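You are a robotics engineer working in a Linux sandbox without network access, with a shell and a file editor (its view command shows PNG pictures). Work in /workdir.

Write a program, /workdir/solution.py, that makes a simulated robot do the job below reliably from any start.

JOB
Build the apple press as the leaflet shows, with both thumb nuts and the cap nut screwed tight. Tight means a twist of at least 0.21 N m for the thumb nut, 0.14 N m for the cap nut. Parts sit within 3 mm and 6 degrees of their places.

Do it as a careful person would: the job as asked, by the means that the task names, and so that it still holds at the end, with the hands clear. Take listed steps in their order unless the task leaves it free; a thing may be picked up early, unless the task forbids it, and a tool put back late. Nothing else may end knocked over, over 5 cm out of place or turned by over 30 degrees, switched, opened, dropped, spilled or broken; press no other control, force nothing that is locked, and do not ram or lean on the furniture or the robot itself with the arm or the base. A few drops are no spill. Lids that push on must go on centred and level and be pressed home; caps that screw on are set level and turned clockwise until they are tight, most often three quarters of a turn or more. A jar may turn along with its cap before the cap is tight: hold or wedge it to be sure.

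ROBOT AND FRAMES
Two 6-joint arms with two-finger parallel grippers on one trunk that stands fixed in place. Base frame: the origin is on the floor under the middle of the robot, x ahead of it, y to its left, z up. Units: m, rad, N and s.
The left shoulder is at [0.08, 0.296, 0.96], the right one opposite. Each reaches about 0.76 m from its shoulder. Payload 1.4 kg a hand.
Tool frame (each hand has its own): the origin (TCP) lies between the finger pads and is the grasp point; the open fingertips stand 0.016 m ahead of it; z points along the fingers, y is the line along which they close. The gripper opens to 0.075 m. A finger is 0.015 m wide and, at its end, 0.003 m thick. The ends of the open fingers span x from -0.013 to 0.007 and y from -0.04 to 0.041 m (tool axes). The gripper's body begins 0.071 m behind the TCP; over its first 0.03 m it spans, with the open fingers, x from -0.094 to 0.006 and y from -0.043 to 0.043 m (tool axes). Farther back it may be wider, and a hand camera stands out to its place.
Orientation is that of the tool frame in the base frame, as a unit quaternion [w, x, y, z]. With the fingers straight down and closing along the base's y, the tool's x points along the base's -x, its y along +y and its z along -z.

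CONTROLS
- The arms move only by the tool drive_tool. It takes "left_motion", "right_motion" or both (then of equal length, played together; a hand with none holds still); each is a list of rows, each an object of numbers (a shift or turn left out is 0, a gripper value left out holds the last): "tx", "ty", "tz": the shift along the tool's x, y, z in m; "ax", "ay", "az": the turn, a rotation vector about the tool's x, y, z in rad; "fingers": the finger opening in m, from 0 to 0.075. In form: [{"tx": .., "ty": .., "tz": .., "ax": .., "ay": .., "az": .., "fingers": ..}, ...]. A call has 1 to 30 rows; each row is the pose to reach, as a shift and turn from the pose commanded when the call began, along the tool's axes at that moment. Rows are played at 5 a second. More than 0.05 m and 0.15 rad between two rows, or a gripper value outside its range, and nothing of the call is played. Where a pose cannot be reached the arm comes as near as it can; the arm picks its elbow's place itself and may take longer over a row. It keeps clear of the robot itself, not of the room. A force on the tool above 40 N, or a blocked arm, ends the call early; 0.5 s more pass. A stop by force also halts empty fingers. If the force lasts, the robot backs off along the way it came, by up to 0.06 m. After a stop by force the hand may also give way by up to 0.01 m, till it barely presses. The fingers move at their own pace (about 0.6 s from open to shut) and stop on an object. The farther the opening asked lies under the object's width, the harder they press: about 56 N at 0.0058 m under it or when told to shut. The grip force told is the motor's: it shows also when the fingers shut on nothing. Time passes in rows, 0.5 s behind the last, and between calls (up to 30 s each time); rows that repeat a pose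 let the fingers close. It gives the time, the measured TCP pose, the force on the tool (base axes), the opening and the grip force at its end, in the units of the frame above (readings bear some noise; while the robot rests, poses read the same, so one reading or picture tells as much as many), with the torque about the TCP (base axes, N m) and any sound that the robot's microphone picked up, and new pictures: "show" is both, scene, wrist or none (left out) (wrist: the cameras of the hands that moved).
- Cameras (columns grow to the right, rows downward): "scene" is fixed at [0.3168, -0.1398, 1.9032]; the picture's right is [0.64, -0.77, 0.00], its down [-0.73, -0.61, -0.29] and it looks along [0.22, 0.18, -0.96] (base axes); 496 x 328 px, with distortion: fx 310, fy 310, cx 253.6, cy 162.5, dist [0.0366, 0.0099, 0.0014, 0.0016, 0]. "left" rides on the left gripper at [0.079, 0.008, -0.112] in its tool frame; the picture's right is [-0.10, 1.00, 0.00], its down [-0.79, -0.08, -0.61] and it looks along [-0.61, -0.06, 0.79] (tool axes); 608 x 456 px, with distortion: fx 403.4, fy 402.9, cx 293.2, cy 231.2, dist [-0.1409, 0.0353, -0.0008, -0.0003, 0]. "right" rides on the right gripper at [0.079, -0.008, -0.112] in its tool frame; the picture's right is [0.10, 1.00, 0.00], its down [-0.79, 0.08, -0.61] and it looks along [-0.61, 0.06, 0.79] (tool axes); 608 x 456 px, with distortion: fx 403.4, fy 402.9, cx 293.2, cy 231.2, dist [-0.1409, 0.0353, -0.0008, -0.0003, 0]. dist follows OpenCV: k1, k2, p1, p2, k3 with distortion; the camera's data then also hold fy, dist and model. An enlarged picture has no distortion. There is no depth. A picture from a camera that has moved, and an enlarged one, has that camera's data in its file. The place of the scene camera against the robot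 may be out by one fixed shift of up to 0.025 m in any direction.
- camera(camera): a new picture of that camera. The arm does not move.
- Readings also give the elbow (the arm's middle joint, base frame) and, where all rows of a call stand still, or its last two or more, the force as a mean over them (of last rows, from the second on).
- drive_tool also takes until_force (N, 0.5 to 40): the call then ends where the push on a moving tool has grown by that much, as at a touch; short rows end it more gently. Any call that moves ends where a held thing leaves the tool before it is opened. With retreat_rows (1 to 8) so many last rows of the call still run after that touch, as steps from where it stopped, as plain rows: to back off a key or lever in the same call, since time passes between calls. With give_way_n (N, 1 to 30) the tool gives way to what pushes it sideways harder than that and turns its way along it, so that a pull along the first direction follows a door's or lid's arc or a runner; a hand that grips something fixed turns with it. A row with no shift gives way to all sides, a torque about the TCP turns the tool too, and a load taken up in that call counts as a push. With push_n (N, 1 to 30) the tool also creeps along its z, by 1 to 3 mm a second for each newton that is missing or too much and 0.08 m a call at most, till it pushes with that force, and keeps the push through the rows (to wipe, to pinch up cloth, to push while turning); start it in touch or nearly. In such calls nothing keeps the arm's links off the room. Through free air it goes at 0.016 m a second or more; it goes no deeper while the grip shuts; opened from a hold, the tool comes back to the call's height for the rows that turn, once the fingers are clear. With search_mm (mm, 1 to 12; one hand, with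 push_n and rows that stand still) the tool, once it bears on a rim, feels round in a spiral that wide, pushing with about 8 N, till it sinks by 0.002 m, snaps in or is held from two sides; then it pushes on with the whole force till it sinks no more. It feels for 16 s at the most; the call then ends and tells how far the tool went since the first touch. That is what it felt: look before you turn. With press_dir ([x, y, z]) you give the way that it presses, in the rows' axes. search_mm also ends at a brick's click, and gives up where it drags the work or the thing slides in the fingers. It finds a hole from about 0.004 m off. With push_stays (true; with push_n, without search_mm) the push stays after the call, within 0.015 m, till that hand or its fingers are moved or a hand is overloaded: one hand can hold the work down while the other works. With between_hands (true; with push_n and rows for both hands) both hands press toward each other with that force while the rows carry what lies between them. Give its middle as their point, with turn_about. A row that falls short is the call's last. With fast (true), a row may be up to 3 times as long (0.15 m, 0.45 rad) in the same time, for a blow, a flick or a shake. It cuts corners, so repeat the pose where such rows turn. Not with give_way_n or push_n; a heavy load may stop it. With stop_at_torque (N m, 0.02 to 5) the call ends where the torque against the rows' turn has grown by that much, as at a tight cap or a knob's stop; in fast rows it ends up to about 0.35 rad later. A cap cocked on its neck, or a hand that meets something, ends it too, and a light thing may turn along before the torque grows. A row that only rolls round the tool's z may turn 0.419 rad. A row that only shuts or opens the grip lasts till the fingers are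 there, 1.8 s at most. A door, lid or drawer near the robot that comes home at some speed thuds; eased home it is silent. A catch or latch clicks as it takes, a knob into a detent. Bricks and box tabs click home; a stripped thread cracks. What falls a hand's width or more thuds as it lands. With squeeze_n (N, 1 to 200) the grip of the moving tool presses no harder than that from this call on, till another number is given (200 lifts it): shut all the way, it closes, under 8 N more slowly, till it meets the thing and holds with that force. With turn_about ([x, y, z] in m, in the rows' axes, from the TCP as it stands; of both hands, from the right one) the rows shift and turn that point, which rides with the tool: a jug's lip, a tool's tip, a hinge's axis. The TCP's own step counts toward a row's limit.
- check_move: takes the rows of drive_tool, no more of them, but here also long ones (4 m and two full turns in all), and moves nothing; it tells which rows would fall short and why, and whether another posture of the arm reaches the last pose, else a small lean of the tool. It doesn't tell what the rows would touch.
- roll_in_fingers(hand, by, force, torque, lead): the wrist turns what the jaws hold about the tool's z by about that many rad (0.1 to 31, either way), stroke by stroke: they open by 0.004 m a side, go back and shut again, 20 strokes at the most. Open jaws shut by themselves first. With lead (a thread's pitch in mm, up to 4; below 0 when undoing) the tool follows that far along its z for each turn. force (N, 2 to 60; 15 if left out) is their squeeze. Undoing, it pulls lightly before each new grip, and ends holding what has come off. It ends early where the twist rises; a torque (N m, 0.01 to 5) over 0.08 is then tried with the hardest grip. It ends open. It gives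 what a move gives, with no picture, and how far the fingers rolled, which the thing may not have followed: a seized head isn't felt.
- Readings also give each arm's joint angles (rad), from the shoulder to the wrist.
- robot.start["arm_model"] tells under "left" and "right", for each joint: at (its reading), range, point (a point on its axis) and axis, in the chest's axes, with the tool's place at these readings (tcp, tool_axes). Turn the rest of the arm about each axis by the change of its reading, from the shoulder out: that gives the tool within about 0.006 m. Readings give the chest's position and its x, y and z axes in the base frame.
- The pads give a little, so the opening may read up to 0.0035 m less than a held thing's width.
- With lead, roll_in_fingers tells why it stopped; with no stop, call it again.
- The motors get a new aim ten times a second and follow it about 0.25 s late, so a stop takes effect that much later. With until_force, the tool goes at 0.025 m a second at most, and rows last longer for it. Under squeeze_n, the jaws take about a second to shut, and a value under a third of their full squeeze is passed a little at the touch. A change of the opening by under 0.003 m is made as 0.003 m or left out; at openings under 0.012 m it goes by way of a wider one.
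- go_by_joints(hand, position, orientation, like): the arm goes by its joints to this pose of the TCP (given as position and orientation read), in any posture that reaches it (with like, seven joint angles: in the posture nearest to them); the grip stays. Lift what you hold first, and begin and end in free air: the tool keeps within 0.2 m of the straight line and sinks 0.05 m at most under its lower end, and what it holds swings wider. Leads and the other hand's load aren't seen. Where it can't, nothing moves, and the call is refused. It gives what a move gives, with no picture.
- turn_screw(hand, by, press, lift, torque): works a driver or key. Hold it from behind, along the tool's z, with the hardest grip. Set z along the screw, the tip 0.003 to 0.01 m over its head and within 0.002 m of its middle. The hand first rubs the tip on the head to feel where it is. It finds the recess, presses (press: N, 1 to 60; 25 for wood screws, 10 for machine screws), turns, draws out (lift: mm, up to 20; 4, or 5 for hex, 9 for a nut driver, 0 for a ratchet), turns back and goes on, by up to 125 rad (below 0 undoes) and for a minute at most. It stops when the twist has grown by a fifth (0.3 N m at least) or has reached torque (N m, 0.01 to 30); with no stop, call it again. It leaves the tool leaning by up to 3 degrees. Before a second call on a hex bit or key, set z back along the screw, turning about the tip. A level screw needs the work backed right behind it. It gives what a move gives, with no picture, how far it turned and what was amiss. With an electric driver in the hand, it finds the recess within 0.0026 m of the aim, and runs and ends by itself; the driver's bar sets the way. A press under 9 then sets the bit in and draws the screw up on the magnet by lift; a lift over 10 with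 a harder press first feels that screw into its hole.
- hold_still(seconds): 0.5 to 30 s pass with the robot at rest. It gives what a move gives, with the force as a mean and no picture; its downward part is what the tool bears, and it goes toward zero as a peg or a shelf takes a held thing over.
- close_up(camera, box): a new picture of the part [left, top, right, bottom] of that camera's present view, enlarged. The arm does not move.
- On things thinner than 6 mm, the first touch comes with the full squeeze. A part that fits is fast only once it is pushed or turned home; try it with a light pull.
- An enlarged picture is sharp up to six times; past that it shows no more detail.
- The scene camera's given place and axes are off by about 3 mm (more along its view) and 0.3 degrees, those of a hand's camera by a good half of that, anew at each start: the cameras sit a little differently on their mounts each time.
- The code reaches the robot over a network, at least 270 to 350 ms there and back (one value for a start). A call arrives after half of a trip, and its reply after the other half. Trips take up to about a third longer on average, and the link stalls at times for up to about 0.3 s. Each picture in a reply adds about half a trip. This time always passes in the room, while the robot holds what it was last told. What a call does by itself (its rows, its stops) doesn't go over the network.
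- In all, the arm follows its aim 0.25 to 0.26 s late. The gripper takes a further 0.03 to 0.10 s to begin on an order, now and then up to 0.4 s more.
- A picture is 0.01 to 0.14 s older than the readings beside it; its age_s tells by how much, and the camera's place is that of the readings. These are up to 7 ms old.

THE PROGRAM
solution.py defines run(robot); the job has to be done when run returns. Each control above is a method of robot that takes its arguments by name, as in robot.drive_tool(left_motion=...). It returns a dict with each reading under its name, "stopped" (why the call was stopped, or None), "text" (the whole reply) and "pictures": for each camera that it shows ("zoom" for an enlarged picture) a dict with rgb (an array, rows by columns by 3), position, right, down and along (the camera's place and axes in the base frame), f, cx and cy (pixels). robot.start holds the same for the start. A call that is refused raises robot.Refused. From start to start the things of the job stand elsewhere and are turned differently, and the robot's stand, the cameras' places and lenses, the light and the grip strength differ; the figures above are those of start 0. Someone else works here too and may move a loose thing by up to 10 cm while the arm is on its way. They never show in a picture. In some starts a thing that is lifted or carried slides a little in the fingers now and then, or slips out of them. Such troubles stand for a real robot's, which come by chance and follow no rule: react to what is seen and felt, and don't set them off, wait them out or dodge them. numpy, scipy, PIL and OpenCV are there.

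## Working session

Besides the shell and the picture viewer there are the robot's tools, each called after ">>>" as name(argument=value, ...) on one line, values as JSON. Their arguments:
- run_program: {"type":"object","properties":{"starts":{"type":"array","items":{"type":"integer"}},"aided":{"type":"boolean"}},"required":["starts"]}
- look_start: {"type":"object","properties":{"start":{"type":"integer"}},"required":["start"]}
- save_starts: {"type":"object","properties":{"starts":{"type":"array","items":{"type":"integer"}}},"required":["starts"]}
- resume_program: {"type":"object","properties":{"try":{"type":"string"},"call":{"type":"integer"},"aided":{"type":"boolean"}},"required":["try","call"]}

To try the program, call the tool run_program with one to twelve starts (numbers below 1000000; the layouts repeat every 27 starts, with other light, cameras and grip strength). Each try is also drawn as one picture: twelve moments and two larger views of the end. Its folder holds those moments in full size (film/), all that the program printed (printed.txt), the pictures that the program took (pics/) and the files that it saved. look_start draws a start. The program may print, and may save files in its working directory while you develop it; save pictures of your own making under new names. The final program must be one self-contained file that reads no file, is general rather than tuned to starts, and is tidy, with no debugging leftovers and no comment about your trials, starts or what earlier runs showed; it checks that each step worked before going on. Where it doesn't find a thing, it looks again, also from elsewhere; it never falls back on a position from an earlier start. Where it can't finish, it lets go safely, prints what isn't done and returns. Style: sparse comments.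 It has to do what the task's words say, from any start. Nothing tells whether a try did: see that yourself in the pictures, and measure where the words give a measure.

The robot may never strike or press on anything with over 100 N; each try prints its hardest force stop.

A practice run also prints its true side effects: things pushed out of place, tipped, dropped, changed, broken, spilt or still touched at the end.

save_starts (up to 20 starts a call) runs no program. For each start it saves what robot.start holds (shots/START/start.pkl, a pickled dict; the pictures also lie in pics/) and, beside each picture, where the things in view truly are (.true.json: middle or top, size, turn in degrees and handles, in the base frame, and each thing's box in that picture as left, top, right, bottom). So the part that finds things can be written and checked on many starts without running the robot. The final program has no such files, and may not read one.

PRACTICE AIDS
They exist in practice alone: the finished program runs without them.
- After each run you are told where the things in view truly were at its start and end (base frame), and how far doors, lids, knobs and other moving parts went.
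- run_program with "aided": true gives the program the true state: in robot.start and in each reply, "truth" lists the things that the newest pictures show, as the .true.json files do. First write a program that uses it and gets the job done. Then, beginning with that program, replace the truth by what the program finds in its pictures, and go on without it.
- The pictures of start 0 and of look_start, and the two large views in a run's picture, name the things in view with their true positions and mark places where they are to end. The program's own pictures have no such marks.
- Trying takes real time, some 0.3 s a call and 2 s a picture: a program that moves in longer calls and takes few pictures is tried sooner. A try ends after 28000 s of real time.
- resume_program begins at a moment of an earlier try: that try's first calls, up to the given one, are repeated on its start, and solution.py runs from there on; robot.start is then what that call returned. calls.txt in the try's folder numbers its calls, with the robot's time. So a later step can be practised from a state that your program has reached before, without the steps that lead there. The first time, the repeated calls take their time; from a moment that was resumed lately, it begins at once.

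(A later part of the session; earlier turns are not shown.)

```bash
cd /workdir && cat src/f_arm.py
```

```text
# ---------------------------------------------------------------- the arms

JOINTS = [0, 1, 3, 4, 5, 6]
STIFFNESS = np.array([80, 80, 80, 10, 10, 10.0])
FRICTION = np.array([5.5, 5, 7, 7, 9.5, 10]) * 1e-3
BACKLASH = np.array([3.8, 1.4, 0.4, 0.3, 1.2, 1.2]) * 1e-3
WANDER = np.array([2.4, 1.6, 2.0, 2.0, 1.6, 1.6]) * 1e-3
SPRING = np.array([0, 0.5, 3.5, 2.5, 0.5, 0.5]) * 1e-3
SCATTER = np.array([3, 6, 5, 4.5, 2.5, 2.5]) * 1e-3
SHOULDER = np.eye(6)[1]
STRAIGHT_ELBOW = 0.24
ELBOW_ROOM = 0.095
OPEN = 75 * MM
SHORT = 'fell short'
HANDS = {}


def hand(opening):
    key = int(round(opening / MM))
    if key not in HANDS:
        HANDS[key] = hand_shape(key)
    return HANDS[key]


class Linkage:
    """Closed-form kinematics; links in the arm's plane are complex numbers."""

    def __init__(self, model, chest):
        q, self.range = np.array(model['at'])[JOINTS], np.array(model['range'])[JOINTS]
        if model['axis'][0][2] > 0:
            mirror, zero = np.array([-1, 1, 1, 1, -1, -1]), np.array([0, 0, 0, 0, np.pi, 0])
            q, self.range = zero + mirror * q, np.sort(zero + mirror * self.range.T, 0).T
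        self.range[2, 0] = STRAIGHT_ELBOW + 0.1
        points = np.array(model['point'])[JOINTS] + chest
        self.foot, plane = points[0], turn([0, 0, -q[0]])
        points, axis = (points - self.foot) @ plane, np.array(model['axis'])[JOINTS[4]] @ plane
        points[4] += axis * ((points[5] - points[4]) @ axis)
        c = points[:, 0] + 1j * points[:, 2]
        self.shoulder, self.links = c[1], np.diff(c[1:5]) * np.exp(1j * np.cumsum(q[1:4]))
        self.start = pose(np.array(model['tool_axes']).T, np.array(model['tcp']) + chest)
        self.tool = (self.start[:3, 3] - self.foot - plane @ (points[4] * [1, 0, 1])) @ self.start[:3, :3]

    def forward(self, q):
        """The tool's pose from the foot, and each joint's point and axis."""
        plane, pitch = turn([0, 0, -q[0]]), np.cumsum(q[1:4])
        c = np.cumsum(np.r_[0, self.shoulder, self.links * np.exp(-1j * pitch), 0])
        points = np.c_[c.real, np.zeros(6), c.imag] @ plane.T
        R = plane @ turn([0, pitch[2] - np.pi, 0]) @ turn([q[4] - np.pi / 2, 0, 0])
        axes = np.array([-UP, plane[:, 1], plane[:, 1], plane[:, 1], R[:, 0], R[:, 2]])
        R = R @ turn([0, 0, q[5]]) @ DOWN
        return pose(R, points[5] + R @ self.tool), points, axes

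    def inverse(self, T):
        """Joint angles for a pose from the foot, and by how far it is out of reach."""
        wrist = T[:3, 3] - T[:3, :3] @ self.tool
        heading = np.arctan2(wrist[1], wrist[0])
        M = turn([0, 0, -heading]) @ T[:3, :3] @ DOWN
        pitch = np.pi + np.arctan2(M[0, 2], M[2, 2])
        upper, fore, neck = self.links
        span = np.hypot(wrist[0], wrist[1]) + 1j * wrist[2] - neck * np.exp(-1j * pitch) - self.shoulder
        bend = np.arccos(np.clip((abs(span) ** 2 - abs(upper) ** 2 - abs(fore) ** 2) / (2 * abs(upper * fore)), -1, 1))
        elbow = bend + np.angle(fore / upper)
        shoulder = np.angle((upper + fore * np.exp(-1j * elbow)) / span)
        q = [-heading, shoulder, elbow, pitch - shoulder - elbow, np.arccos(np.clip(M[1, 2], -1, 1)),
             np.arctan2(M[1, 0], M[1, 1])]
        return np.array(q), max(abs(span) - abs(upper) - abs(fore), 0)


class Arm(Frame):
    """An arm's calibration, and moves that allow for its friction, play and softness."""

    def __init__(self, world, robot, side):
        start = robot.start
        self.world, self.robot, self.side, self.parent = world, robot, side, None
        self.sign = 1 if side == 'left' else -1
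        self.linkage = Linkage(start['arm_model'][side], np.array(start['chest position']))
        self.offsets, self.wander = np.zeros(6), np.zeros(6)
        self.base, self.end = pose(p=self.linkage.foot), pose()
        sd = np.r_[[0.025, 0.035, 0.035, 0.045, 0.03, 0.03], WANDER, [4 * MM] * 3, [0.01] * 3, [3 * MM] * 3, [0.02] * 3]
        self.states = world.add(self, np.diag(sd ** 2))
        picture = start['pictures'][side]
        self.mount = inv(self.linkage.start) @ camera_pose(picture)
        self.camera = Frame(world, self, self.mount, spread(1.7, 1.7, 0.25, 0.25))
        self.camera.name, self.camera.lens = side, Lens(picture)
        self.hand = Body(world, side + ' hand', hand(OPEN), self, pose(), np.zeros((6, 6)))
        self.q, self.play, self.drive = None, np.zeros(6), np.zeros(6)
        self.friction, self.bias, self.run = np.ones(6), np.array([0, -0.1, -0.05, 0, 0, 0]), np.zeros(6)
        self.doubt = np.tile(np.diag([0.2, 0.2]) ** 2, (6, 1, 1))
        self.extra = np.zeros((2, 6))
        self.held, self.adrift = None, False
        self.gripped = self.slide = self.origin = None
        self.take_readings(start)
        self.command = self.q.copy()
        world.arms.append(self)

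    # -- where it is

    @property
    def angles(self):
        return self.q - BACKLASH * self.play

    @property
    def T(self):
        return self.place(self.angles)

    def place(self, q):
        return self.base @ self.linkage.forward(q + self.offsets + self.wander)[0] @ self.end

    def solve(self, T):
        """Joint angles for a true pose, and how much room they leave to the limits."""
        q, short = self.linkage.inverse(inv(self.base) @ T @ inv(self.end))
        q = q - self.offsets - self.wander
        room = min((q - self.linkage.range[:, 0]).min(), (self.linkage.range[:, 1] - q).min())
        return q, min(room, -10 * short) if short else room

    def jacobian(self):
        T, points, axes = self.linkage.forward(self.angles + self.offsets + self.wander)
        T = T @ self.end
        joints = np.c_[np.cross(axes, T[:3, 3] - points) @ T[:3, :3], axes @ T[:3, :3]].T
        J = np.zeros((6, len(self.world.P)))
        J[:, self.states] = np.c_[joints, joints, adjoint(inv(T)), np.eye(6)]
        return J

    def correct(self, dx):
        self.offsets, self.wander = self.offsets + dx[:6], self.wander + dx[6:12]
        self.base, self.end = self.base @ exp(dx[12:18]), self.end @ exp(dx[18:])

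    def forget(self, share):
        """Part of the small error that the calibration cannot explain is drawn anew."""
        i, keep, P = slice(self.states.start + 6, self.states.start + 12), np.sqrt(np.ones(6) - share), self.world.P
        self.wander = self.wander * keep
        P[i] *= keep[:, None]
        P[:, i] *= keep
        P[i, i] += np.diag(share * WANDER ** 2)

    def balls(self, q=None):
        """Spheres that cover the arm behind the gripper's body."""
        T, points, _ = self.linkage.forward((self.angles if q is None else q) + self.offsets)
        wrist = apply(T @ self.end, np.array([[-44, 0, -100], [-44, 0, -135], [82, 0, -118], [50, 0, -112]]) * MM)
        links = np.vstack([np.linspace(points[k], points[k + 1], 5)[1:] for k in (1, 2)])
        centres = np.vstack([wrist, links, points[4], points[4] + 0.04 * (T[:3, :3] @ [-1, 0, 0])])
        return apply(self.base, centres), np.r_[32, 32, 18, 8, [42] * 8, 38, 34] * MM

    def take_readings(self, reply):
        T = pose(from_quaternion(reply[self.side + '_orientation']), reply[self.side + '_position'])
        q = self.linkage.inverse(moved(T, -self.linkage.foot))[0]
        if self.q is not None:
            self.play = np.clip(self.play + (q - self.q) / BACKLASH, -1, 1)
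        self.q, self.width = q, reply[self.side + '_grip_width']
        self.hand.shape, self.shut = hand(self.width), reply[self.side + '_grasp_force'] > 5

    # -- moving

    def give(self, q, force, point, torque=(0, 0, 0)):
        """How far the joints must be led for the hand to exert a force at a point of the tool."""
        T, points, axes = self.linkage.forward(q + self.offsets)
        return (np.cross(axes, apply(T, point) - points) @ force + axes @ np.array(torque, float)) / STIFFNESS

    def drag(self, q, load):
        """The lead that overcomes each joint's friction, which grows with its load."""
        T, points, axes = self.linkage.forward(q + self.offsets)
        centres = [(points[1] + points[2]) / 2, (points[2] + points[3]) / 2, points[4], apply(T, np.array([-0.03, 0, -0.08]))]
        masses = np.array([[1.4, 1, 0.8, 0.8]] * 2 + [[0, 1, 0.8, 0.8], [0, 0, 0.8, 0.8]] + [[0, 0, 0, 0.8]] * 2)
        weight = 9.81 * np.cross(axes, masses @ centres - masses.sum(1)[:, None] * points)[:, 2]
        return FRICTION + 0.145 * np.abs(weight / STIFFNESS + load)

    def load(self, q):
        """The lead that carries what the hand holds."""
        if not self.held:
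            return np.zeros(6)
        return self.give(q, 9.81 * self.held.mass * UP, apply(self.held.rel, self.held.shape.centre))

    def commands(self, start, path, lead=None):
        """What to ask of the joints so that they keep to a path; lead is added to press on something."""
        rows = []
        for k, (q, step) in enumerate(zip(path, np.diff([start] + list(path), axis=0))):
            self.drive = np.clip(self.drive + step / 0.0015, -1, 1)
            self.run = np.where(self.run * self.drive < 0, 0, self.run) + step
            load = self.load(q) + (0 if lead is None else lead[k])
            rows.append(q + load + BACKLASH * self.drive + self.drag(q, load) * (self.friction * self.drive + self.bias))
        return rows

    def follow(self, path, fingers=None, lead=None, hold=2, **options):
        steps, rows = np.diff([self.angles] + list(path), axis=0), self.commands(self.angles, path, lead)
        reply = self.send(rows + rows[-1:] * hold, fingers, **options)
        if lead is None and reply['stopped'] not in (None, SHORT):
            raise Setback(f'the {self.side} arm met something')
        if lead is None and not reply['stopped'] and np.abs(path[-1] - self.angles).max() > 0.02:
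            reply = self.send(rows[-1:] * 2)
        travel, sure = np.abs(steps).sum(), (self.run * self.drive > 0.012) & (np.abs(self.drive) == 1)
        self.forget(np.r_[0.1 if travel < 0.2 and sure[0] else 0.6, [1 - np.exp(-travel / 0.5) * 0.95] * 5])
        self.extra *= np.exp(-travel)
        if lead is None and not self.adrift:
            self.play = np.where(sure, self.drive, self.play)
            miss = (path[-1] - self.angles) / self.drag(path[-1], self.load(path[-1]))
            self.learn(sure & (np.abs(steps.sum(0)) > 0.004), miss, travel)
        return reply

    def nudge(self, step, lead=0.0):
        """Turns some joints a little; all end with their command in the middle of their friction."""
        way, goal, joints = np.sign(step), self.angles + step, np.arange(6)
        side, load = (way > 0).astype(int), self.load(goal)
        drag = self.drag(goal, load + lead)
        rest = np.where(way == 0, self.q, goal + BACKLASH * way) + load + drag * self.bias
        rest = np.where((way == 0) & (self.drive == 0), self.command, rest)
        led = rest + lead + way * (drag * self.friction + SPRING + self.extra[side, joints])
        first = np.where(way == 0, rest, (self.command + led) / 2)
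        reply = self.send([first] + [led] * 3 + [rest] if way.any() else [rest])
        self.drive, self.run = np.zeros(6), np.zeros(6)
        self.forget(np.r_[0.3 * abs(way[0]), [0.03] * 5])
        short = (goal - self.angles) * way
        if not np.any(lead):
            self.extra[side, joints] += np.clip(0.35 * short, -0.003, 0.003) + 0.001 * (short > 0.7 * np.abs(step))
        return reply

    def learn(self, sure, miss, travel):
        """Tracks each joint's friction and sag from how far it fell short."""
        for j in range(6):
            P, h = self.doubt[j], np.array([self.drive[j], 1.0])
            P += np.eye(2) * 0.015 ** 2 * (1 + 2 * travel)
            if sure[j] and abs(miss[j]) < 1.2:
                gain = P @ h / (h @ P @ h + 0.25 ** 2)
                self.friction[j] += gain[0] * miss[j]
                self.bias[j] += gain[1] * miss[j]
                P -= np.outer(gain, h @ P)

    def send(self, commands, fingers=None, **options):
        rows, openings, (low, high) = [], [], self.linkage.range.T
        for q, opening in zip(commands, np.broadcast_to(fingers, len(commands))):
            last, q = rows[-1] if rows else self.command, np.clip(q, low - 0.02, high)
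            step = log(inv(self.linkage.forward(last)[0]) @ self.linkage.forward(q)[0])
            n = int(max(norm(step[:3]) / 0.047, norm(step[3:]) / 0.14) / (3 if options.get('fast') else 1)) + 1
            rows += list(np.linspace(last, q, n + 1)[1:])
            openings += [{} if opening is None else {'fingers': float(opening)}] * n
        for i in range(0, len(rows), 30):
            origin = inv(self.linkage.forward(self.command)[0])
            motion = [dict(zip(('tx', 'ty', 'tz', 'ax', 'ay', 'az'), map(float, log(origin @ self.linkage.forward(q)[0]))),
                           **opening) for q, opening in zip(rows[i:i + 30], openings[i:])]
            reply = self.robot.drive_tool(**{self.side + '_motion': motion}, **options)
            self.command = rows[i:i + 30][-1]
            self.world.take_readings(reply)
            if reply['stopped']:
                for arm in self.world.arms:
                    arm.command, arm.drive, arm.adrift = arm.q.copy(), np.zeros(6), True
            elif self.side + ' hand out of reach' in reply['text']:
                self.command = self.q + self.drag(self.q, 0) * (self.friction * self.drive + self.bias)
                reply['stopped'], self.adrift = SHORT, True
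            if reply['stopped']:
                break
        if self.held and reply['stopped']:
            self.world.take_readings(self.robot.hold_still(seconds=0.8))
        if self.held and self.width < self.gripped / 2:
            body, self.held = self.held, None
            body.attach(None)
            raise Lost(body)
        return reply

    def anchor(self):
        """After a stop the commanded pose is known only roughly, so it is set anew."""
        if self.adrift:
            T = moved(self.linkage.forward(self.command)[0], self.linkage.foot)
            try:
                self.world.take_readings(self.robot.go_by_joints(hand=self.side, position=T[:3, 3].tolist(),
                                                                 orientation=to_quaternion(T[:3, :3])))
                self.adrift = False
            except self.robot.Refused:
                pass

    def timed(self, waypoints, speed=1.0):
        """Rows along the waypoints, with rounded corners and a soft start and stop."""
        def cost(Q):
            T = [self.linkage.forward(q)[0] for q in Q]
            steps = np.array([log(inv(A) @ B) for A, B in zip(T, T[1:])])
            return np.max([norm(steps[:, :3]) / 0.04, norm(steps[:, 3:]) / 0.12,
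                           np.abs(np.diff(Q, axis=0)).max(1) / 0.15], 0) + 1e-6

        def resample(Q, at):
            along = np.r_[0, np.cumsum(cost(Q))]
            return np.array([np.interp(at(along[-1]), along, column) for column in Q.T]).T

        def profile(length):
            n = int(np.ceil(min(length / speed + 2.5, np.sqrt(10 * length / speed) + 9 * (length > 2.5 * speed))))
            k = np.arange(n) + 0.5
            v = np.minimum(np.minimum(k, n - k) / 2.5, 1)
            return length * np.cumsum(v) / v.sum()

        Q = resample(np.array(waypoints), lambda length: np.linspace(0, length, int(2 * length) + 6))
        for _ in range(3):
            Q[1:-1] = (Q[:-2] + 2 * Q[1:-1] + Q[2:]) / 4
        return resample(Q, profile)

    def line(self, goal, speed=0.4):
        n = int(norm(goal[:3, 3] - self.T[:3, 3]) / 0.01) + 2
        solved = [self.solve(between(self.T, goal, t)) for t in np.linspace(0, 1, n)]
        if min(room for _, room in solved[1:]) < -0.02:
            raise Setback('out of reach')
        return self.timed([q for q, _ in solved], speed)

    def glide(self, goal, speed=0.4, **options):
        return self.follow(self.line(goal, speed), **options)

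    def rise(self, height, speed=0.4):
        """Goes straight up, as far as the reach allows."""
        self.anchor()
        while height > 0.005 and self.solve(moved(self.T, height * UP))[1] < -0.01:
            height -= 0.005
        return self.glide(moved(self.T, height * UP), speed)

    def steer(self, point, goal):
        """A short move of a point of the tool, for which the two hand joints rest."""
        ways = np.array([[1, 0, 0, 0, 0, 0], [0, 1, 0, -1, 0, 0], [0, 0, 1, -1, 0, 0]], float)
        q, start, path = self.angles, apply(self.T, point), []
        for share in np.linspace(0, 1, int(norm(goal - start) / 0.004) + 3)[1:]:
            for _ in range(2):
                at = apply(self.place(q), point)
                J = np.array([apply(self.place(q + 1e-4 * way), point) - at for way in ways]).T / 1e-4
                q = q + np.linalg.solve(J, start + share * (goal - start) - at) @ ways
            path.append(q)
        if (q - self.angles)[0] * self.drive[0] < 0 and abs(q - self.angles)[0] < 0.0012:
            path = [np.r_[self.angles[0], q[1:]] for q in path]
        self.drive[4:] = 0
        return self.follow(path)

    def push(self, path, forces, point, **options):
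        return self.follow(path, lead=self.leads(path, forces, point), **options)

    def leads(self, path, forces, point):
        return [self.give(q, force, point) for q, force in zip(path, np.broadcast_to(forces, (len(path), 3)))]

    def relax(self):
        self.drive = np.ones(6)
        return self.nudge(np.zeros(6))

    def grip(self, opening):
        return self.send([self.command], opening)

    # -- keeping clear

    def cover(self, q, opening, held, step):
        """Points and spheres that stand for the arm and what it holds."""
        T, shape = self.place(q), self.hand.shape if opening is None else hand(opening)
        centres, radii = self.balls(q)
        P = [apply(T, shape.skin(step))]
        if held is None and self.held:
            held = self.held.shape, self.held.rel
        if held:
            P.append(apply(T @ held[1], held[0].skin(9 * MM)))
        P = np.vstack(P)
        return np.vstack([P, centres]), np.r_[np.zeros(len(P)), radii]

    def clearance(self, q, opening=None, ignore=(), cap=0.03, held=None):
        """The least gap to the table and to the things on it."""
        P, sizes = self.cover(q, opening, held, (7 if cap > 0.01 else 4) * MM)
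        gap = min(cap, (P[:, 2] - sizes).min() - self.world.floor)
        low, high = (P - sizes[:, None]).min(0), (P + sizes[:, None]).max(0)
        for body in self.world.bodies:
            if body is not self.held and body not in ignore:
                B = body.T
                middle = apply(B, body.shape.centre)
                if norm(np.clip(middle, low, high) - middle) < body.shape.radius + cap:
                    near = norm(P - middle) < body.shape.radius + cap + sizes
                    gap = min(gap, body.shape.distance(apply(inv(B), P[near]), sizes[near], cap))
        return gap

    def apart(self, q, opening=None, theirs=None):
        """The least gap to the other arm."""
        A, a = self.cover(q, opening, None, 0.02)
        B, b = self.other.cover(self.other.angles if theirs is None else theirs, None, None, 0.02)
        return (cdist(A, B) - a[:, None] - b).min()

    @property
    def other(self):
        return self.world.arms[self.world.arms[0] is self]

    def raised(self, q, height, back=0.0):
        """The same hand higher up, drawn in as far as the reach demands."""
        T = self.place(q)
        inward = (self.linkage.foot - T[:3, 3]) * [1, 1, 0]
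        for pull in back + np.arange(0, 0.2, 0.02):
            new, room = self.solve(moved(T, height * UP + pull * inward / norm(inward)))
            if room > 0.02:
                return new
        return q - [0, 2 * height, 0, 0, 0, 0]

    def route(self, goal, opening=None, margin=0.018):
        self.anchor()
        start = self.angles
        ends = [(self.place(q), max(self.clearance(q, opening), -0.004) - 0.003) for q in (start, goal)]
        z, shy = np.array([T[2, 3] for T, _ in ends]), min(ELBOW_ROOM, self.apart(start, opening) - 0.005)

        def free(path):
            Q = np.vstack([start, path])
            Q = np.vstack([Q[1:-1], (Q[1:] + Q[:-1]) / 2])
            for q in Q[np.random.default_rng(0).permutation(len(Q))]:
                p = self.place(q)[:3, 3]
                need = min([margin] + [gap + 0.12 * max(norm(p - T[:3, 3]) - 0.03, 0) for T, gap in ends])
                if self.clearance(q, opening, cap=margin + MM) < need or self.apart(q, opening) < shy:
                    return False
            return True

        plans = [[start, goal]]
        for back in (0, 0.06, 0.14):
            for extra in (0, 0.03, 0.06, 0.1, 0.15, 0.2):
                heights = z.max() + extra - z
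                plans.append([start, self.raised(start, heights[0], back), self.raised(goal, heights[1], back), goal])
                if back:
                    plans.append([start, self.raised(start, heights[0])] + plans[-1][1:3]
                                 + [self.raised(goal, heights[1]), goal])
        plans.sort(key=lambda plan: np.abs(np.diff(plan, axis=0)).max(1).sum())
        for plan in plans:
            path = self.timed(plan)
            if free(path):
                return path
        return None

    def travel(self, goal, fingers=None):
        (q, room), opening = self.solve(goal), max(fingers or 0, self.width)
        if room < 0:
            raise Setback('out of reach')
        path = self.route(q, opening)
        if path is None and not self.other.held:
            self.other.park()
        for margin in (0.018, 0.011, 0.006):
            path = self.route(q, opening, margin) if path is None else path
        if path is None:
            raise Setback('no free way')
        self.follow(path, fingers)
        if norm((self.T - goal)[:3, 3]) > 0.025:
            raise Setback(f'the {self.side} arm fell short')

    def park(self):
        q = self.solve(leaning((0.27, self.sign * 0.36, 1.0), self.sign * 15 * DEG, 10 * DEG))[0]
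        if np.abs(q - self.angles).max() > 0.1:
            for margin in (0.018, 0.008):
                path = self.route(q, None, margin)
                if path is not None:
                    return self.follow(path)
            raise Setback('no free way')
        return None

    def make_room(self, poses):
        if min(self.apart(self.solve(T)[0]) for T in poses) < ELBOW_ROOM:
            self.other.park()
```

```bash
cd /workdir && cat src/e_world.py src/g_see.py src/h_find.py src/l_run.py
```

```text
# ---------------------------------------------------------------- the estimate

class Frame:
    """A pose on its parent (or in the room) whose error is part of the filter."""

    def __init__(self, world, parent, T, S):
        self.world, self.parent, self.rel, self.nominal = world, parent, T, T
        self.states = world.add(self, S)

    @property
    def T(self):
        return self.parent.T @ self.rel if self.parent else self.rel

    def jacobian(self):
        J = np.zeros((6, len(self.world.P)))
        if self.parent:
            J = adjoint(inv(self.rel)) @ self.parent.jacobian()
        J[:, self.states] += np.eye(6)
        return J

    def correct(self, dx):
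        self.rel = self.rel @ exp(dx)

    def loosen(self, S):
        self.world.P[self.states, self.states] += S

    def put(self, parent, T, S):
        """Forgets the pose and starts from a new one."""
        self.parent, self.rel, self.nominal = parent, T, T
        self.world.P[self.states] = self.world.P[:, self.states] = 0
        self.loosen(S)

    def attach(self, parent):
        """Keeps the pose, but from now on rides on another parent."""
        rel = inv(parent.T) @ self.T if parent else self.T
        J, P = self.jacobian(), self.world.P
        if parent:
            J -= adjoint(inv(rel)) @ parent.jacobian()
        P[self.states] = J @ P
        P[:, self.states] = P @ J.T
        self.parent, self.rel = parent, rel

    def relative(self, base):
        """The pose in another frame, and its Jacobian."""
        T = inv(base.T) @ self.T
        return T, self.jacobian() - adjoint(inv(T)) @ base.jacobian()


class Body(Frame):
    def __init__(self, world, name, shape, parent, T, S):
        super().__init__(world, parent, T, S)
        self.name, self.shape = name, shape
        self.seat, self.haunts, self.tried = None, [], []


class World:
    def __init__(self):
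        self.P, self.frames = np.zeros((0, 0)), []
        self.bodies, self.arms = [], []

    def add(self, frame, S):
        n = len(self.P)
        self.P = np.pad(self.P, (0, len(S)))
        self.P[n:, n:] = S
        self.frames.append(frame)
        return slice(n, len(self.P))

    def correct(self, dx):
        for frame in self.frames:
            frame.correct(dx[frame.states])

    def take_readings(self, reply):
        for arm in self.arms:
            arm.take_readings(reply)

    def screens(self, camera, body, at=None):
        """A test for points, in the camera's frame, that something other than the body hides."""
        eye = inv(camera.T if at is None else at)
        hands = [arm.hand for arm in self.arms if at is None or arm.camera is not camera]
        solids = [(b.shape, inv(eye @ b.T)) for b in self.bodies + hands if b is not body]
        balls = [arm.balls() for arm in self.arms if arm.camera is not camera]
        centres, radii = apply(eye, np.vstack([b[0] for b in balls])), np.concatenate([b[1] for b in balls])

        def blocked(C, centres, radii):
            t = np.clip(C @ centres.T / (C * C).sum(1)[:, None], 0, 1)
            return norm(t[..., None] * C[:, None] - centres) < radii

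        def test(C):
            hidden = blocked(C, centres, radii).any(1)
            for shape, T in solids:
                near = blocked(C, apply(inv(T), shape.centre)[None], shape.radius)[:, 0]
                i = np.flatnonzero(near & ~hidden)
                if len(i):
                    hidden[i] = shape.hides(apply(T, C[i]), T[:3, 3], 0.2 * MM)
            return hidden
        return test

    def match(self, view, body):
        T, A = body.relative(view.camera)
        return Match(view, body.shape, T, A @ self.P @ A.T, self.screens(view.camera, body)).run()

    def accept(self, match, body):
        """Iterated Kalman update with the pose that the match has found."""
        camera, dx = match.view.camera, np.zeros(len(self.P))
        for _ in range(3 if norm(log(inv(match.prior) @ match.T)[3:]) > 0.5 * DEG else 1):
            T, A = body.relative(camera)
            PA = self.P @ A.T
            new = PA @ match.tug(log(inv(T) @ match.T) + A @ dx, A @ PA)
            self.correct(new - dx)
            dx = new
        self.P -= PA @ np.linalg.solve(np.eye(6) + match.information @ A @ PA, match.information) @ PA.T
        self.P = (self.P + self.P.T) / 2

    def observe(self, view, body):
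        match = self.match(view, body)
        if match.good:
            if match.surprise > 4.5:
                body.loosen(spread(0.5, 0.3, 0.4, 0.5) if body.parent else spread(0.3, 0.02, 0.01, 0.1))
            self.accept(match, body)
        return match


# ---------------------------------------------------------------- looking

class Eyes:
    """Takes pictures and folds what they show into the estimate."""

    def __init__(self, world, robot):
        self.world, self.robot = world, robot
        picture = robot.start['pictures']['scene']
        self.scene = Frame(world, None, camera_pose(picture), spread(13, 13, 0.35, 0.35))
        self.scene.name, self.scene.lens = 'scene', Lens(picture)

    def shoot(self, camera, points=None, border=15):
        """A picture, enlarged as far as the points still fit in."""
        lens, picture = camera.lens, None
        if points is not None:
            uv = np.clip(lens.pixels(apply(inv(camera.T), np.array(points))), 0, lens.size)
            share = np.clip(((np.ptp(uv, axis=0) + 2 * border) / lens.size).max(), 0.22, 1)
            if share < 0.85:
                size = share * lens.size
                corner = np.clip((uv.min(0) + uv.max(0) - size) / 2, 1, lens.size - size - 1)
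                box = [int(round(c)) for c in np.r_[corner, corner + size]]
                picture = self.robot.close_up(camera=camera.name, box=box)['pictures']['zoom']
        picture = picture or self.robot.camera(camera=camera.name)['pictures'][camera.name]
        if camera.parent:
            camera.parent.forget(0.02)
        return View(picture, camera)

    def register(self, view, marks):
        """Matches the things that should be in place, and again with more doubt if they are not."""
        matches = [self.world.observe(view, mark) for mark in marks]
        if sum(match.count * (1 if match.good else -1) for match in matches) < -60:
            view.camera.parent.forget(0.9)
            marks[0].loosen(spread(3, 0.1, 0.05, 1.5))
            matches = [self.world.observe(view, mark) for mark in marks]
        return matches

    def look(self, camera, bodies, points=None, border=15):
        view = self.shoot(camera, points, border)
        return [self.world.observe(view, body) for body in bodies]


def viewpoint(arm, target, distance, heading, steep, roll=0.0):
    """The tool pose from which the camera has the target in front of the fingers."""
    sight = leaning((0, 0, 0), heading, steep)[:3, 2]
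    T = pose(turn(roll * sight)) @ leaning((0, 0, 0), heading, steep - 25 * DEG)
    return moved(T, target - distance * sight - apply(T, arm.mount[:3, 3]))


def go_and_see(arm, target, distance, steep, swing=0.0, roll=0.0, fingers=None):
    """Moves the camera to the free viewpoint nearest to the one asked for (angles in degrees)."""
    ahead = np.arctan2(*(target - arm.linkage.foot)[1::-1])
    choices = sorted(product((0, 0.04, -0.03, 0.08, 0.13), (0, 7, -7, 15, -15, 25, -25, 35), (0, 15, -15, 30, -30)),
                     key=lambda c: (c[0] / 0.04) ** 2 + (c[1] / 10) ** 2 + (c[2] / 15) ** 2)
    tries = 0
    for far, lean, aside in choices:
        q, room = arm.solve(viewpoint(arm, target, distance + far, ahead + (swing + aside) * DEG,
                                      (steep + lean) * DEG, roll * DEG))
        if room > 0.15 and tries < 5 and arm.clearance(q, fingers) > 0.02 and arm.apart(q, fingers) > ELBOW_ROOM:
            path, tries = arm.route(q, max(fingers or 0, arm.width)), tries + 1
            if path is not None:
                return arm.follow(path, fingers)
    raise Setback('no free viewpoint')


def stand_by(arm, points, theirs, elsewhere=False):
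    """Takes the idle arm to where its camera sees most of the points, across the other camera's view."""
    target, camera = points.mean(0), arm.camera
    ahead, other = (np.arctan2(*(target - p)[1::-1]) for p in (arm.linkage.foot, arm.other.camera.T[:3, 3]))

    def worth(q):
        if min(arm.apart(q, None, their) for their in [None] + theirs) < ELBOW_ROOM + 0.01:
            return -np.inf
        T = arm.place(q) @ camera.rel
        stale = elsewhere and norm((T - camera.T)[:3, 3]) < 0.1
        C, sight = apply(inv(T), points), target - T[:3, 3]
        seen = camera.lens.inside(camera.lens.pixels(C), 40) & ~arm.world.screens(camera, None, T)(C)
        seen &= ~arm.hand.shape.hides(apply(camera.rel, C), camera.rel[:3, 3], 8 * MM)
        across = abs(np.sin(np.arctan2(sight[1], sight[0]) - other)) * norm(sight[:2]) / norm(sight)
        return seen.mean() * (1.5 + across) - 1.2 * norm(sight) - stale

    choices = [arm.solve(viewpoint(arm, target, distance, ahead + swing * DEG, steep * DEG))
               for distance, steep, swing in product((0.33, 0.42), (35, 48, 60, 70), (-40, -20, 0, 20, 40))]
    choices = sorted(((worth(q), q) for q, room in choices if room > 0.15), key=lambda choice: -choice[0])
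    present = worth(arm.angles)
    note('  stand by', round(present, 2), [round(c[0], 2) for c in choices[:4]])  # dev
    for value, q in choices[:12]:
        if value <= present + 0.2:
            break
        path = arm.route(q) if arm.clearance(q) > 0.02 else None
        if path is not None:
            arm.follow(path)
            break


def corners(body):
    return apply(body.T, body.shape.corners)




# ---------------------------------------------------------------- finding the parts

RATTLE = {'stand': (0.15, 0.02, 0.01, 0.05), 'stave': (0.2, 0.05, 0.8, 0.3), 'hoop': (1, 0.1, 0.1, 0.5),
          'wheel': (0.3, 0.1, 0.3, 4)}


class Kind:
    """A sort of part: the heights and yaws by which it is sought, where it may lie, and its tint."""

    def __init__(self, name, shape, levels=(), yaws=(0,), area=None, tint=None, mass=0.0, foot=0.0, sunk=16.3):
        self.rattle = spread(*RATTLE.get(name, (0.3, 0.1, 0.1, 0.3)))
        self.name, self.shape, self.area, self.tint, self.mass = name, shape, area, tint, mass
        self.levels, self.yaws, self.foot = np.array(levels) * MM, np.array(yaws) * DEG, foot * MM
        self.sunk = sunk * MM


def loaded_rack():
    s = rack_shape()
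    stave = stave_shape()
    s.lines, s.circles = list(s.lines), []
    for x, y in SLOTS:
        s.lines += list(stave.lines + [x, y, 10 * MM])
        s.hulls += [H + [x, y, 10 * MM] for H in stave.hulls]
    return s.done()


LEFT, RIGHT = (0.27, 0.87, 0.0, 0.52), (0.27, 0.85, -0.61, 0.08)
GREY, WARM, RED = (-0.4, 0.3), (0.1, 3), (0.4, 3)
STAND = Kind('stand', stand_shape(), (53.5, 61.2, 47.6), range(-135, -44, 6), (0.4, 0.78, -0.2, 0.2))
FULL_RACK = Kind('rack', loaded_rack(), (10, 104.5, 116.3), range(-135, -44, 3), LEFT, WARM)
BEAM = Kind('beam', beam_shape(), (0, 16.9), range(-180, 0, 3), LEFT, RED, 0.4, 51.7, 31)
RING = Kind('ring', ring_shape(), (20,), range(0, 45, 5), RIGHT, GREY, 0.18)
HOOP = Kind('hoop', hoop_shape(), (0, 25.6), range(0, 45, 5), RIGHT, GREY, 0.1)
PLATE = Kind('plate', plate_shape(), (12.4, 67.2), [0], RIGHT, WARM, 0.1)
WHEEL = Kind('wheel', wheel_shape(), (6.8, 9.95, 12.6), range(0, 90, 9), RIGHT, GREY, 0.15)
NUT = Kind('thumb nut', nut_shape(), (17,), [0], RIGHT, WARM, 0.04)
CAP = Kind('cap nut', cap_shape(), (6.1, 16.2, 20.2), [0], RIGHT, GREY, 0.04)
STAVE = Kind('stave', stave_shape(), mass=0.04, foot=10)
RACK, REST = Kind('rack', rack_shape()), Kind('rest', rest_shape())


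def proposals(view, kind, area, count, mask):
    """Likely poses on the table, found in the picture as if seen from straight above."""
    cell = (1.2 if kind.shape.radius < 0.03 else 2) * MM
    P, D, _ = kind.shape.outline(UP * 100, 2.5 * cell)
    pad = int(norm(P[:, :2]).max() / cell) + 2
    nx, ny = int((area[1] - area[0]) / cell), int((area[3] - area[2]) / cell)
    x, y = np.meshgrid(area[0] + np.arange(-pad, nx + pad) * cell, area[2] + np.arange(-pad, ny + pad) * cell)
    score, total = np.zeros((len(kind.yaws), ny, nx), np.float32), 0
    for z in kind.levels:
        C = apply(inv(view.camera.T), np.dstack([x, y, np.full_like(x, TABLE + kind.foot + z)]))
        u, v = view.pixels(C).astype(np.float32).transpose(2, 0, 1)
        maps = edge_maps(cv2.remap(view.image, u, v, cv2.INTER_LINEAR, borderMode=cv2.BORDER_REPLICATE))
        maps *= cv2.remap(mask, u, v, cv2.INTER_NEAREST)
        i = np.flatnonzero((np.abs(P[:, 2] - z) < 0.6 * MM) & (np.abs(D[:, 2]) < 0.1))
        i = i[::len(i) // 110 + 1]
        total += len(i)
        for layer, yaw in zip(score, kind.yaws):
            cells = np.round(turned(P[i, :2], yaw) / cell).astype(int) + pad
            for (u, v), k in zip(cells, direction_bins(turned(D[i, :2], yaw + np.pi / 2))):
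                layer += maps[k, v:v + ny, u:u + nx]
    best, found = score.max(0) / total, []
    while len(found) < count and best.max() > 0.07:
        v, u = np.unravel_index(best.argmax(), best.shape)
        found.append(flat(area[0] + u * cell, area[2] + v * cell, TABLE + kind.foot, kind.yaws[score[:, v, u].argmax()]))
        note('  proposal', kind.name, round(float(best.max()), 2), found[-1][:2, 3])  # dev
        cv2.circle(best, (int(u), int(v)), int(0.012 / cell), -1e3, -1)
    return found


def warmth(match):
    """How much redder than blue a matched thing is, compared with the picture as a whole."""
    view, P = match.view, match.shape.skin(4 * MM)
    P = P[::len(P) // 400 + 1]
    C = apply(match.T, P[~match.shape.hides(P, inv(match.T)[:3, 3], -0.5 * MM)])
    around = apply(match.T, level(ngon(1.3 * norm(P[:, :2]).max() + 0.008, 40), P[:, 2].min()))
    tints = []
    for points in (C, around):
        uv = np.clip(view.pixels(points[~match.screens(points)]), 0, view.size - 1).astype(int)
        colours = np.log(view.rgb[uv[:, 1], uv[:, 0]] + 4.0)
        tints.append(np.median(colours[:, 0] - colours[:, 2]) if len(uv) else 0)
    return tints[0] - tints[1]


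class Finder:
    def __init__(self, world, eyes):
        self.world, self.eyes = world, eyes
        self.probe = Body(world, 'probe', None, None, pose(), np.zeros((6, 6)))

    def add(self, kind, parent, T, S):
        body = Body(self.world, kind.name, kind.shape, parent, T, S)
        body.kind, body.mass, body.mouths = kind, kind.mass, [kind.sunk]
        self.world.bodies.append(body)
        return body

    def unexplained(self, view):
        """A mask of the pixels that show none of the things already known."""
        mask = np.ones(view.size[::-1], np.uint8)
        for body in self.world.bodies + [arm.hand for arm in self.world.arms]:
            T = inv(view.camera.T) @ body.T
            for C in [apply(T, H) for H in body.shape.hulls]:
                if C[:, 2].min() > 0.01:
                    cv2.fillConvexPoly(mask, cv2.convexHull(np.int32(view.pixels(C))), 0)
        return cv2.erode(mask, np.ones((5, 5)), borderValue=0)

    def spot(self, view, kind, area=None):
        """Seeks a part in a view and checks it in an enlarged picture; gives its pose and covariance."""
        probe = self.probe
        probe.name, probe.shape = kind.name + '?', kind.shape
        S = spread(4, 0.3 + 20 * kind.foot, 0.05, 3 if len(kind.yaws) > 1 else 0.01)
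        for T in proposals(view, kind, area or kind.area, 3, self.unexplained(view)):
            probe.put(None, T, S)
            match = self.world.match(view, probe)
            if match.quality < 0.52 or match.share < 0.55 or not self.stands_free(probe):
                continue
            probe.put(None, grounded(view.camera.T @ match.T, T[2, 3]), S)
            match = self.world.match(self.eyes.shoot(view.camera, corners(probe), 25), probe)
            note('  check', kind.name, f'q={match.quality:.2f} s={match.surprise:.1f} share={match.share:.2f}', match.count >= 12 and round(warmth(match), 2))  # dev
            if match.quality > 0.6 and match.surprise < 6 and (not kind.tint or kind.tint[0] < warmth(match) < kind.tint[1]):
                return grounded(view.camera.T @ match.T, T[2, 3]), S, match.view
        return None

    def stands_free(self, probe):
        P = apply(probe.T, probe.shape.skin(7 * MM))
        return all(body.shape.distance(apply(inv(body.T), P), np.zeros(len(P)), 0.01) > -3 * MM
                   and norm(body.T[:3, 3] - probe.T[:3, 3]) > 0.018
                   for body in self.world.bodies if body.kind is not REST)

    def discover(self, view, kind):
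        found = self.spot(view, kind)
        if found:
            body = self.add(kind, None, *found[:2])
            self.world.observe(found[2], body)
            return body
        return None

    def rediscover(self, view, body, area):
        found = len(body.kind.levels) and self.spot(view, body.kind, area)
        if found:
            body.put(None, *found[:2])
            body.mouths = [body.kind.sunk]
            self.world.observe(found[2], body)
        return bool(found)

    def recognise(self, camera, body, parent, T):
        """Whether a part lies about at a given pose."""
        probe, S = self.probe, spread(3, 2, 2, 3)
        probe.name, probe.shape = body.name + '?', body.shape
        probe.put(parent, T, S)
        view = self.eyes.shoot(camera, corners(probe), 40)
        match = self.world.match(view, probe)
        note('  recognise', body.name, f'q={match.quality:.2f} s={match.surprise:.1f} share={match.share:.2f}')  # dev
        if match.quality < 0.64 or match.surprise > 5 or match.share < 0.3:
            return False
        body.put(parent, T, S)
        return self.world.observe(view, body).good


def grounded(T, z):
    return flat(T[0, 3], T[1, 3], z, yaw_of(T))


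def run(robot):
    job = Job(robot)
    steps = job.steps()
    for k, (name, step) in enumerate(steps):
        trouble = job.attempt(step)
        if trouble:
            job.abandon()
            print(f'Stopped because {trouble}. Not done:', ', '.join(name for name, _ in steps[k:]))
            return
    print('The apple press is built.')
```

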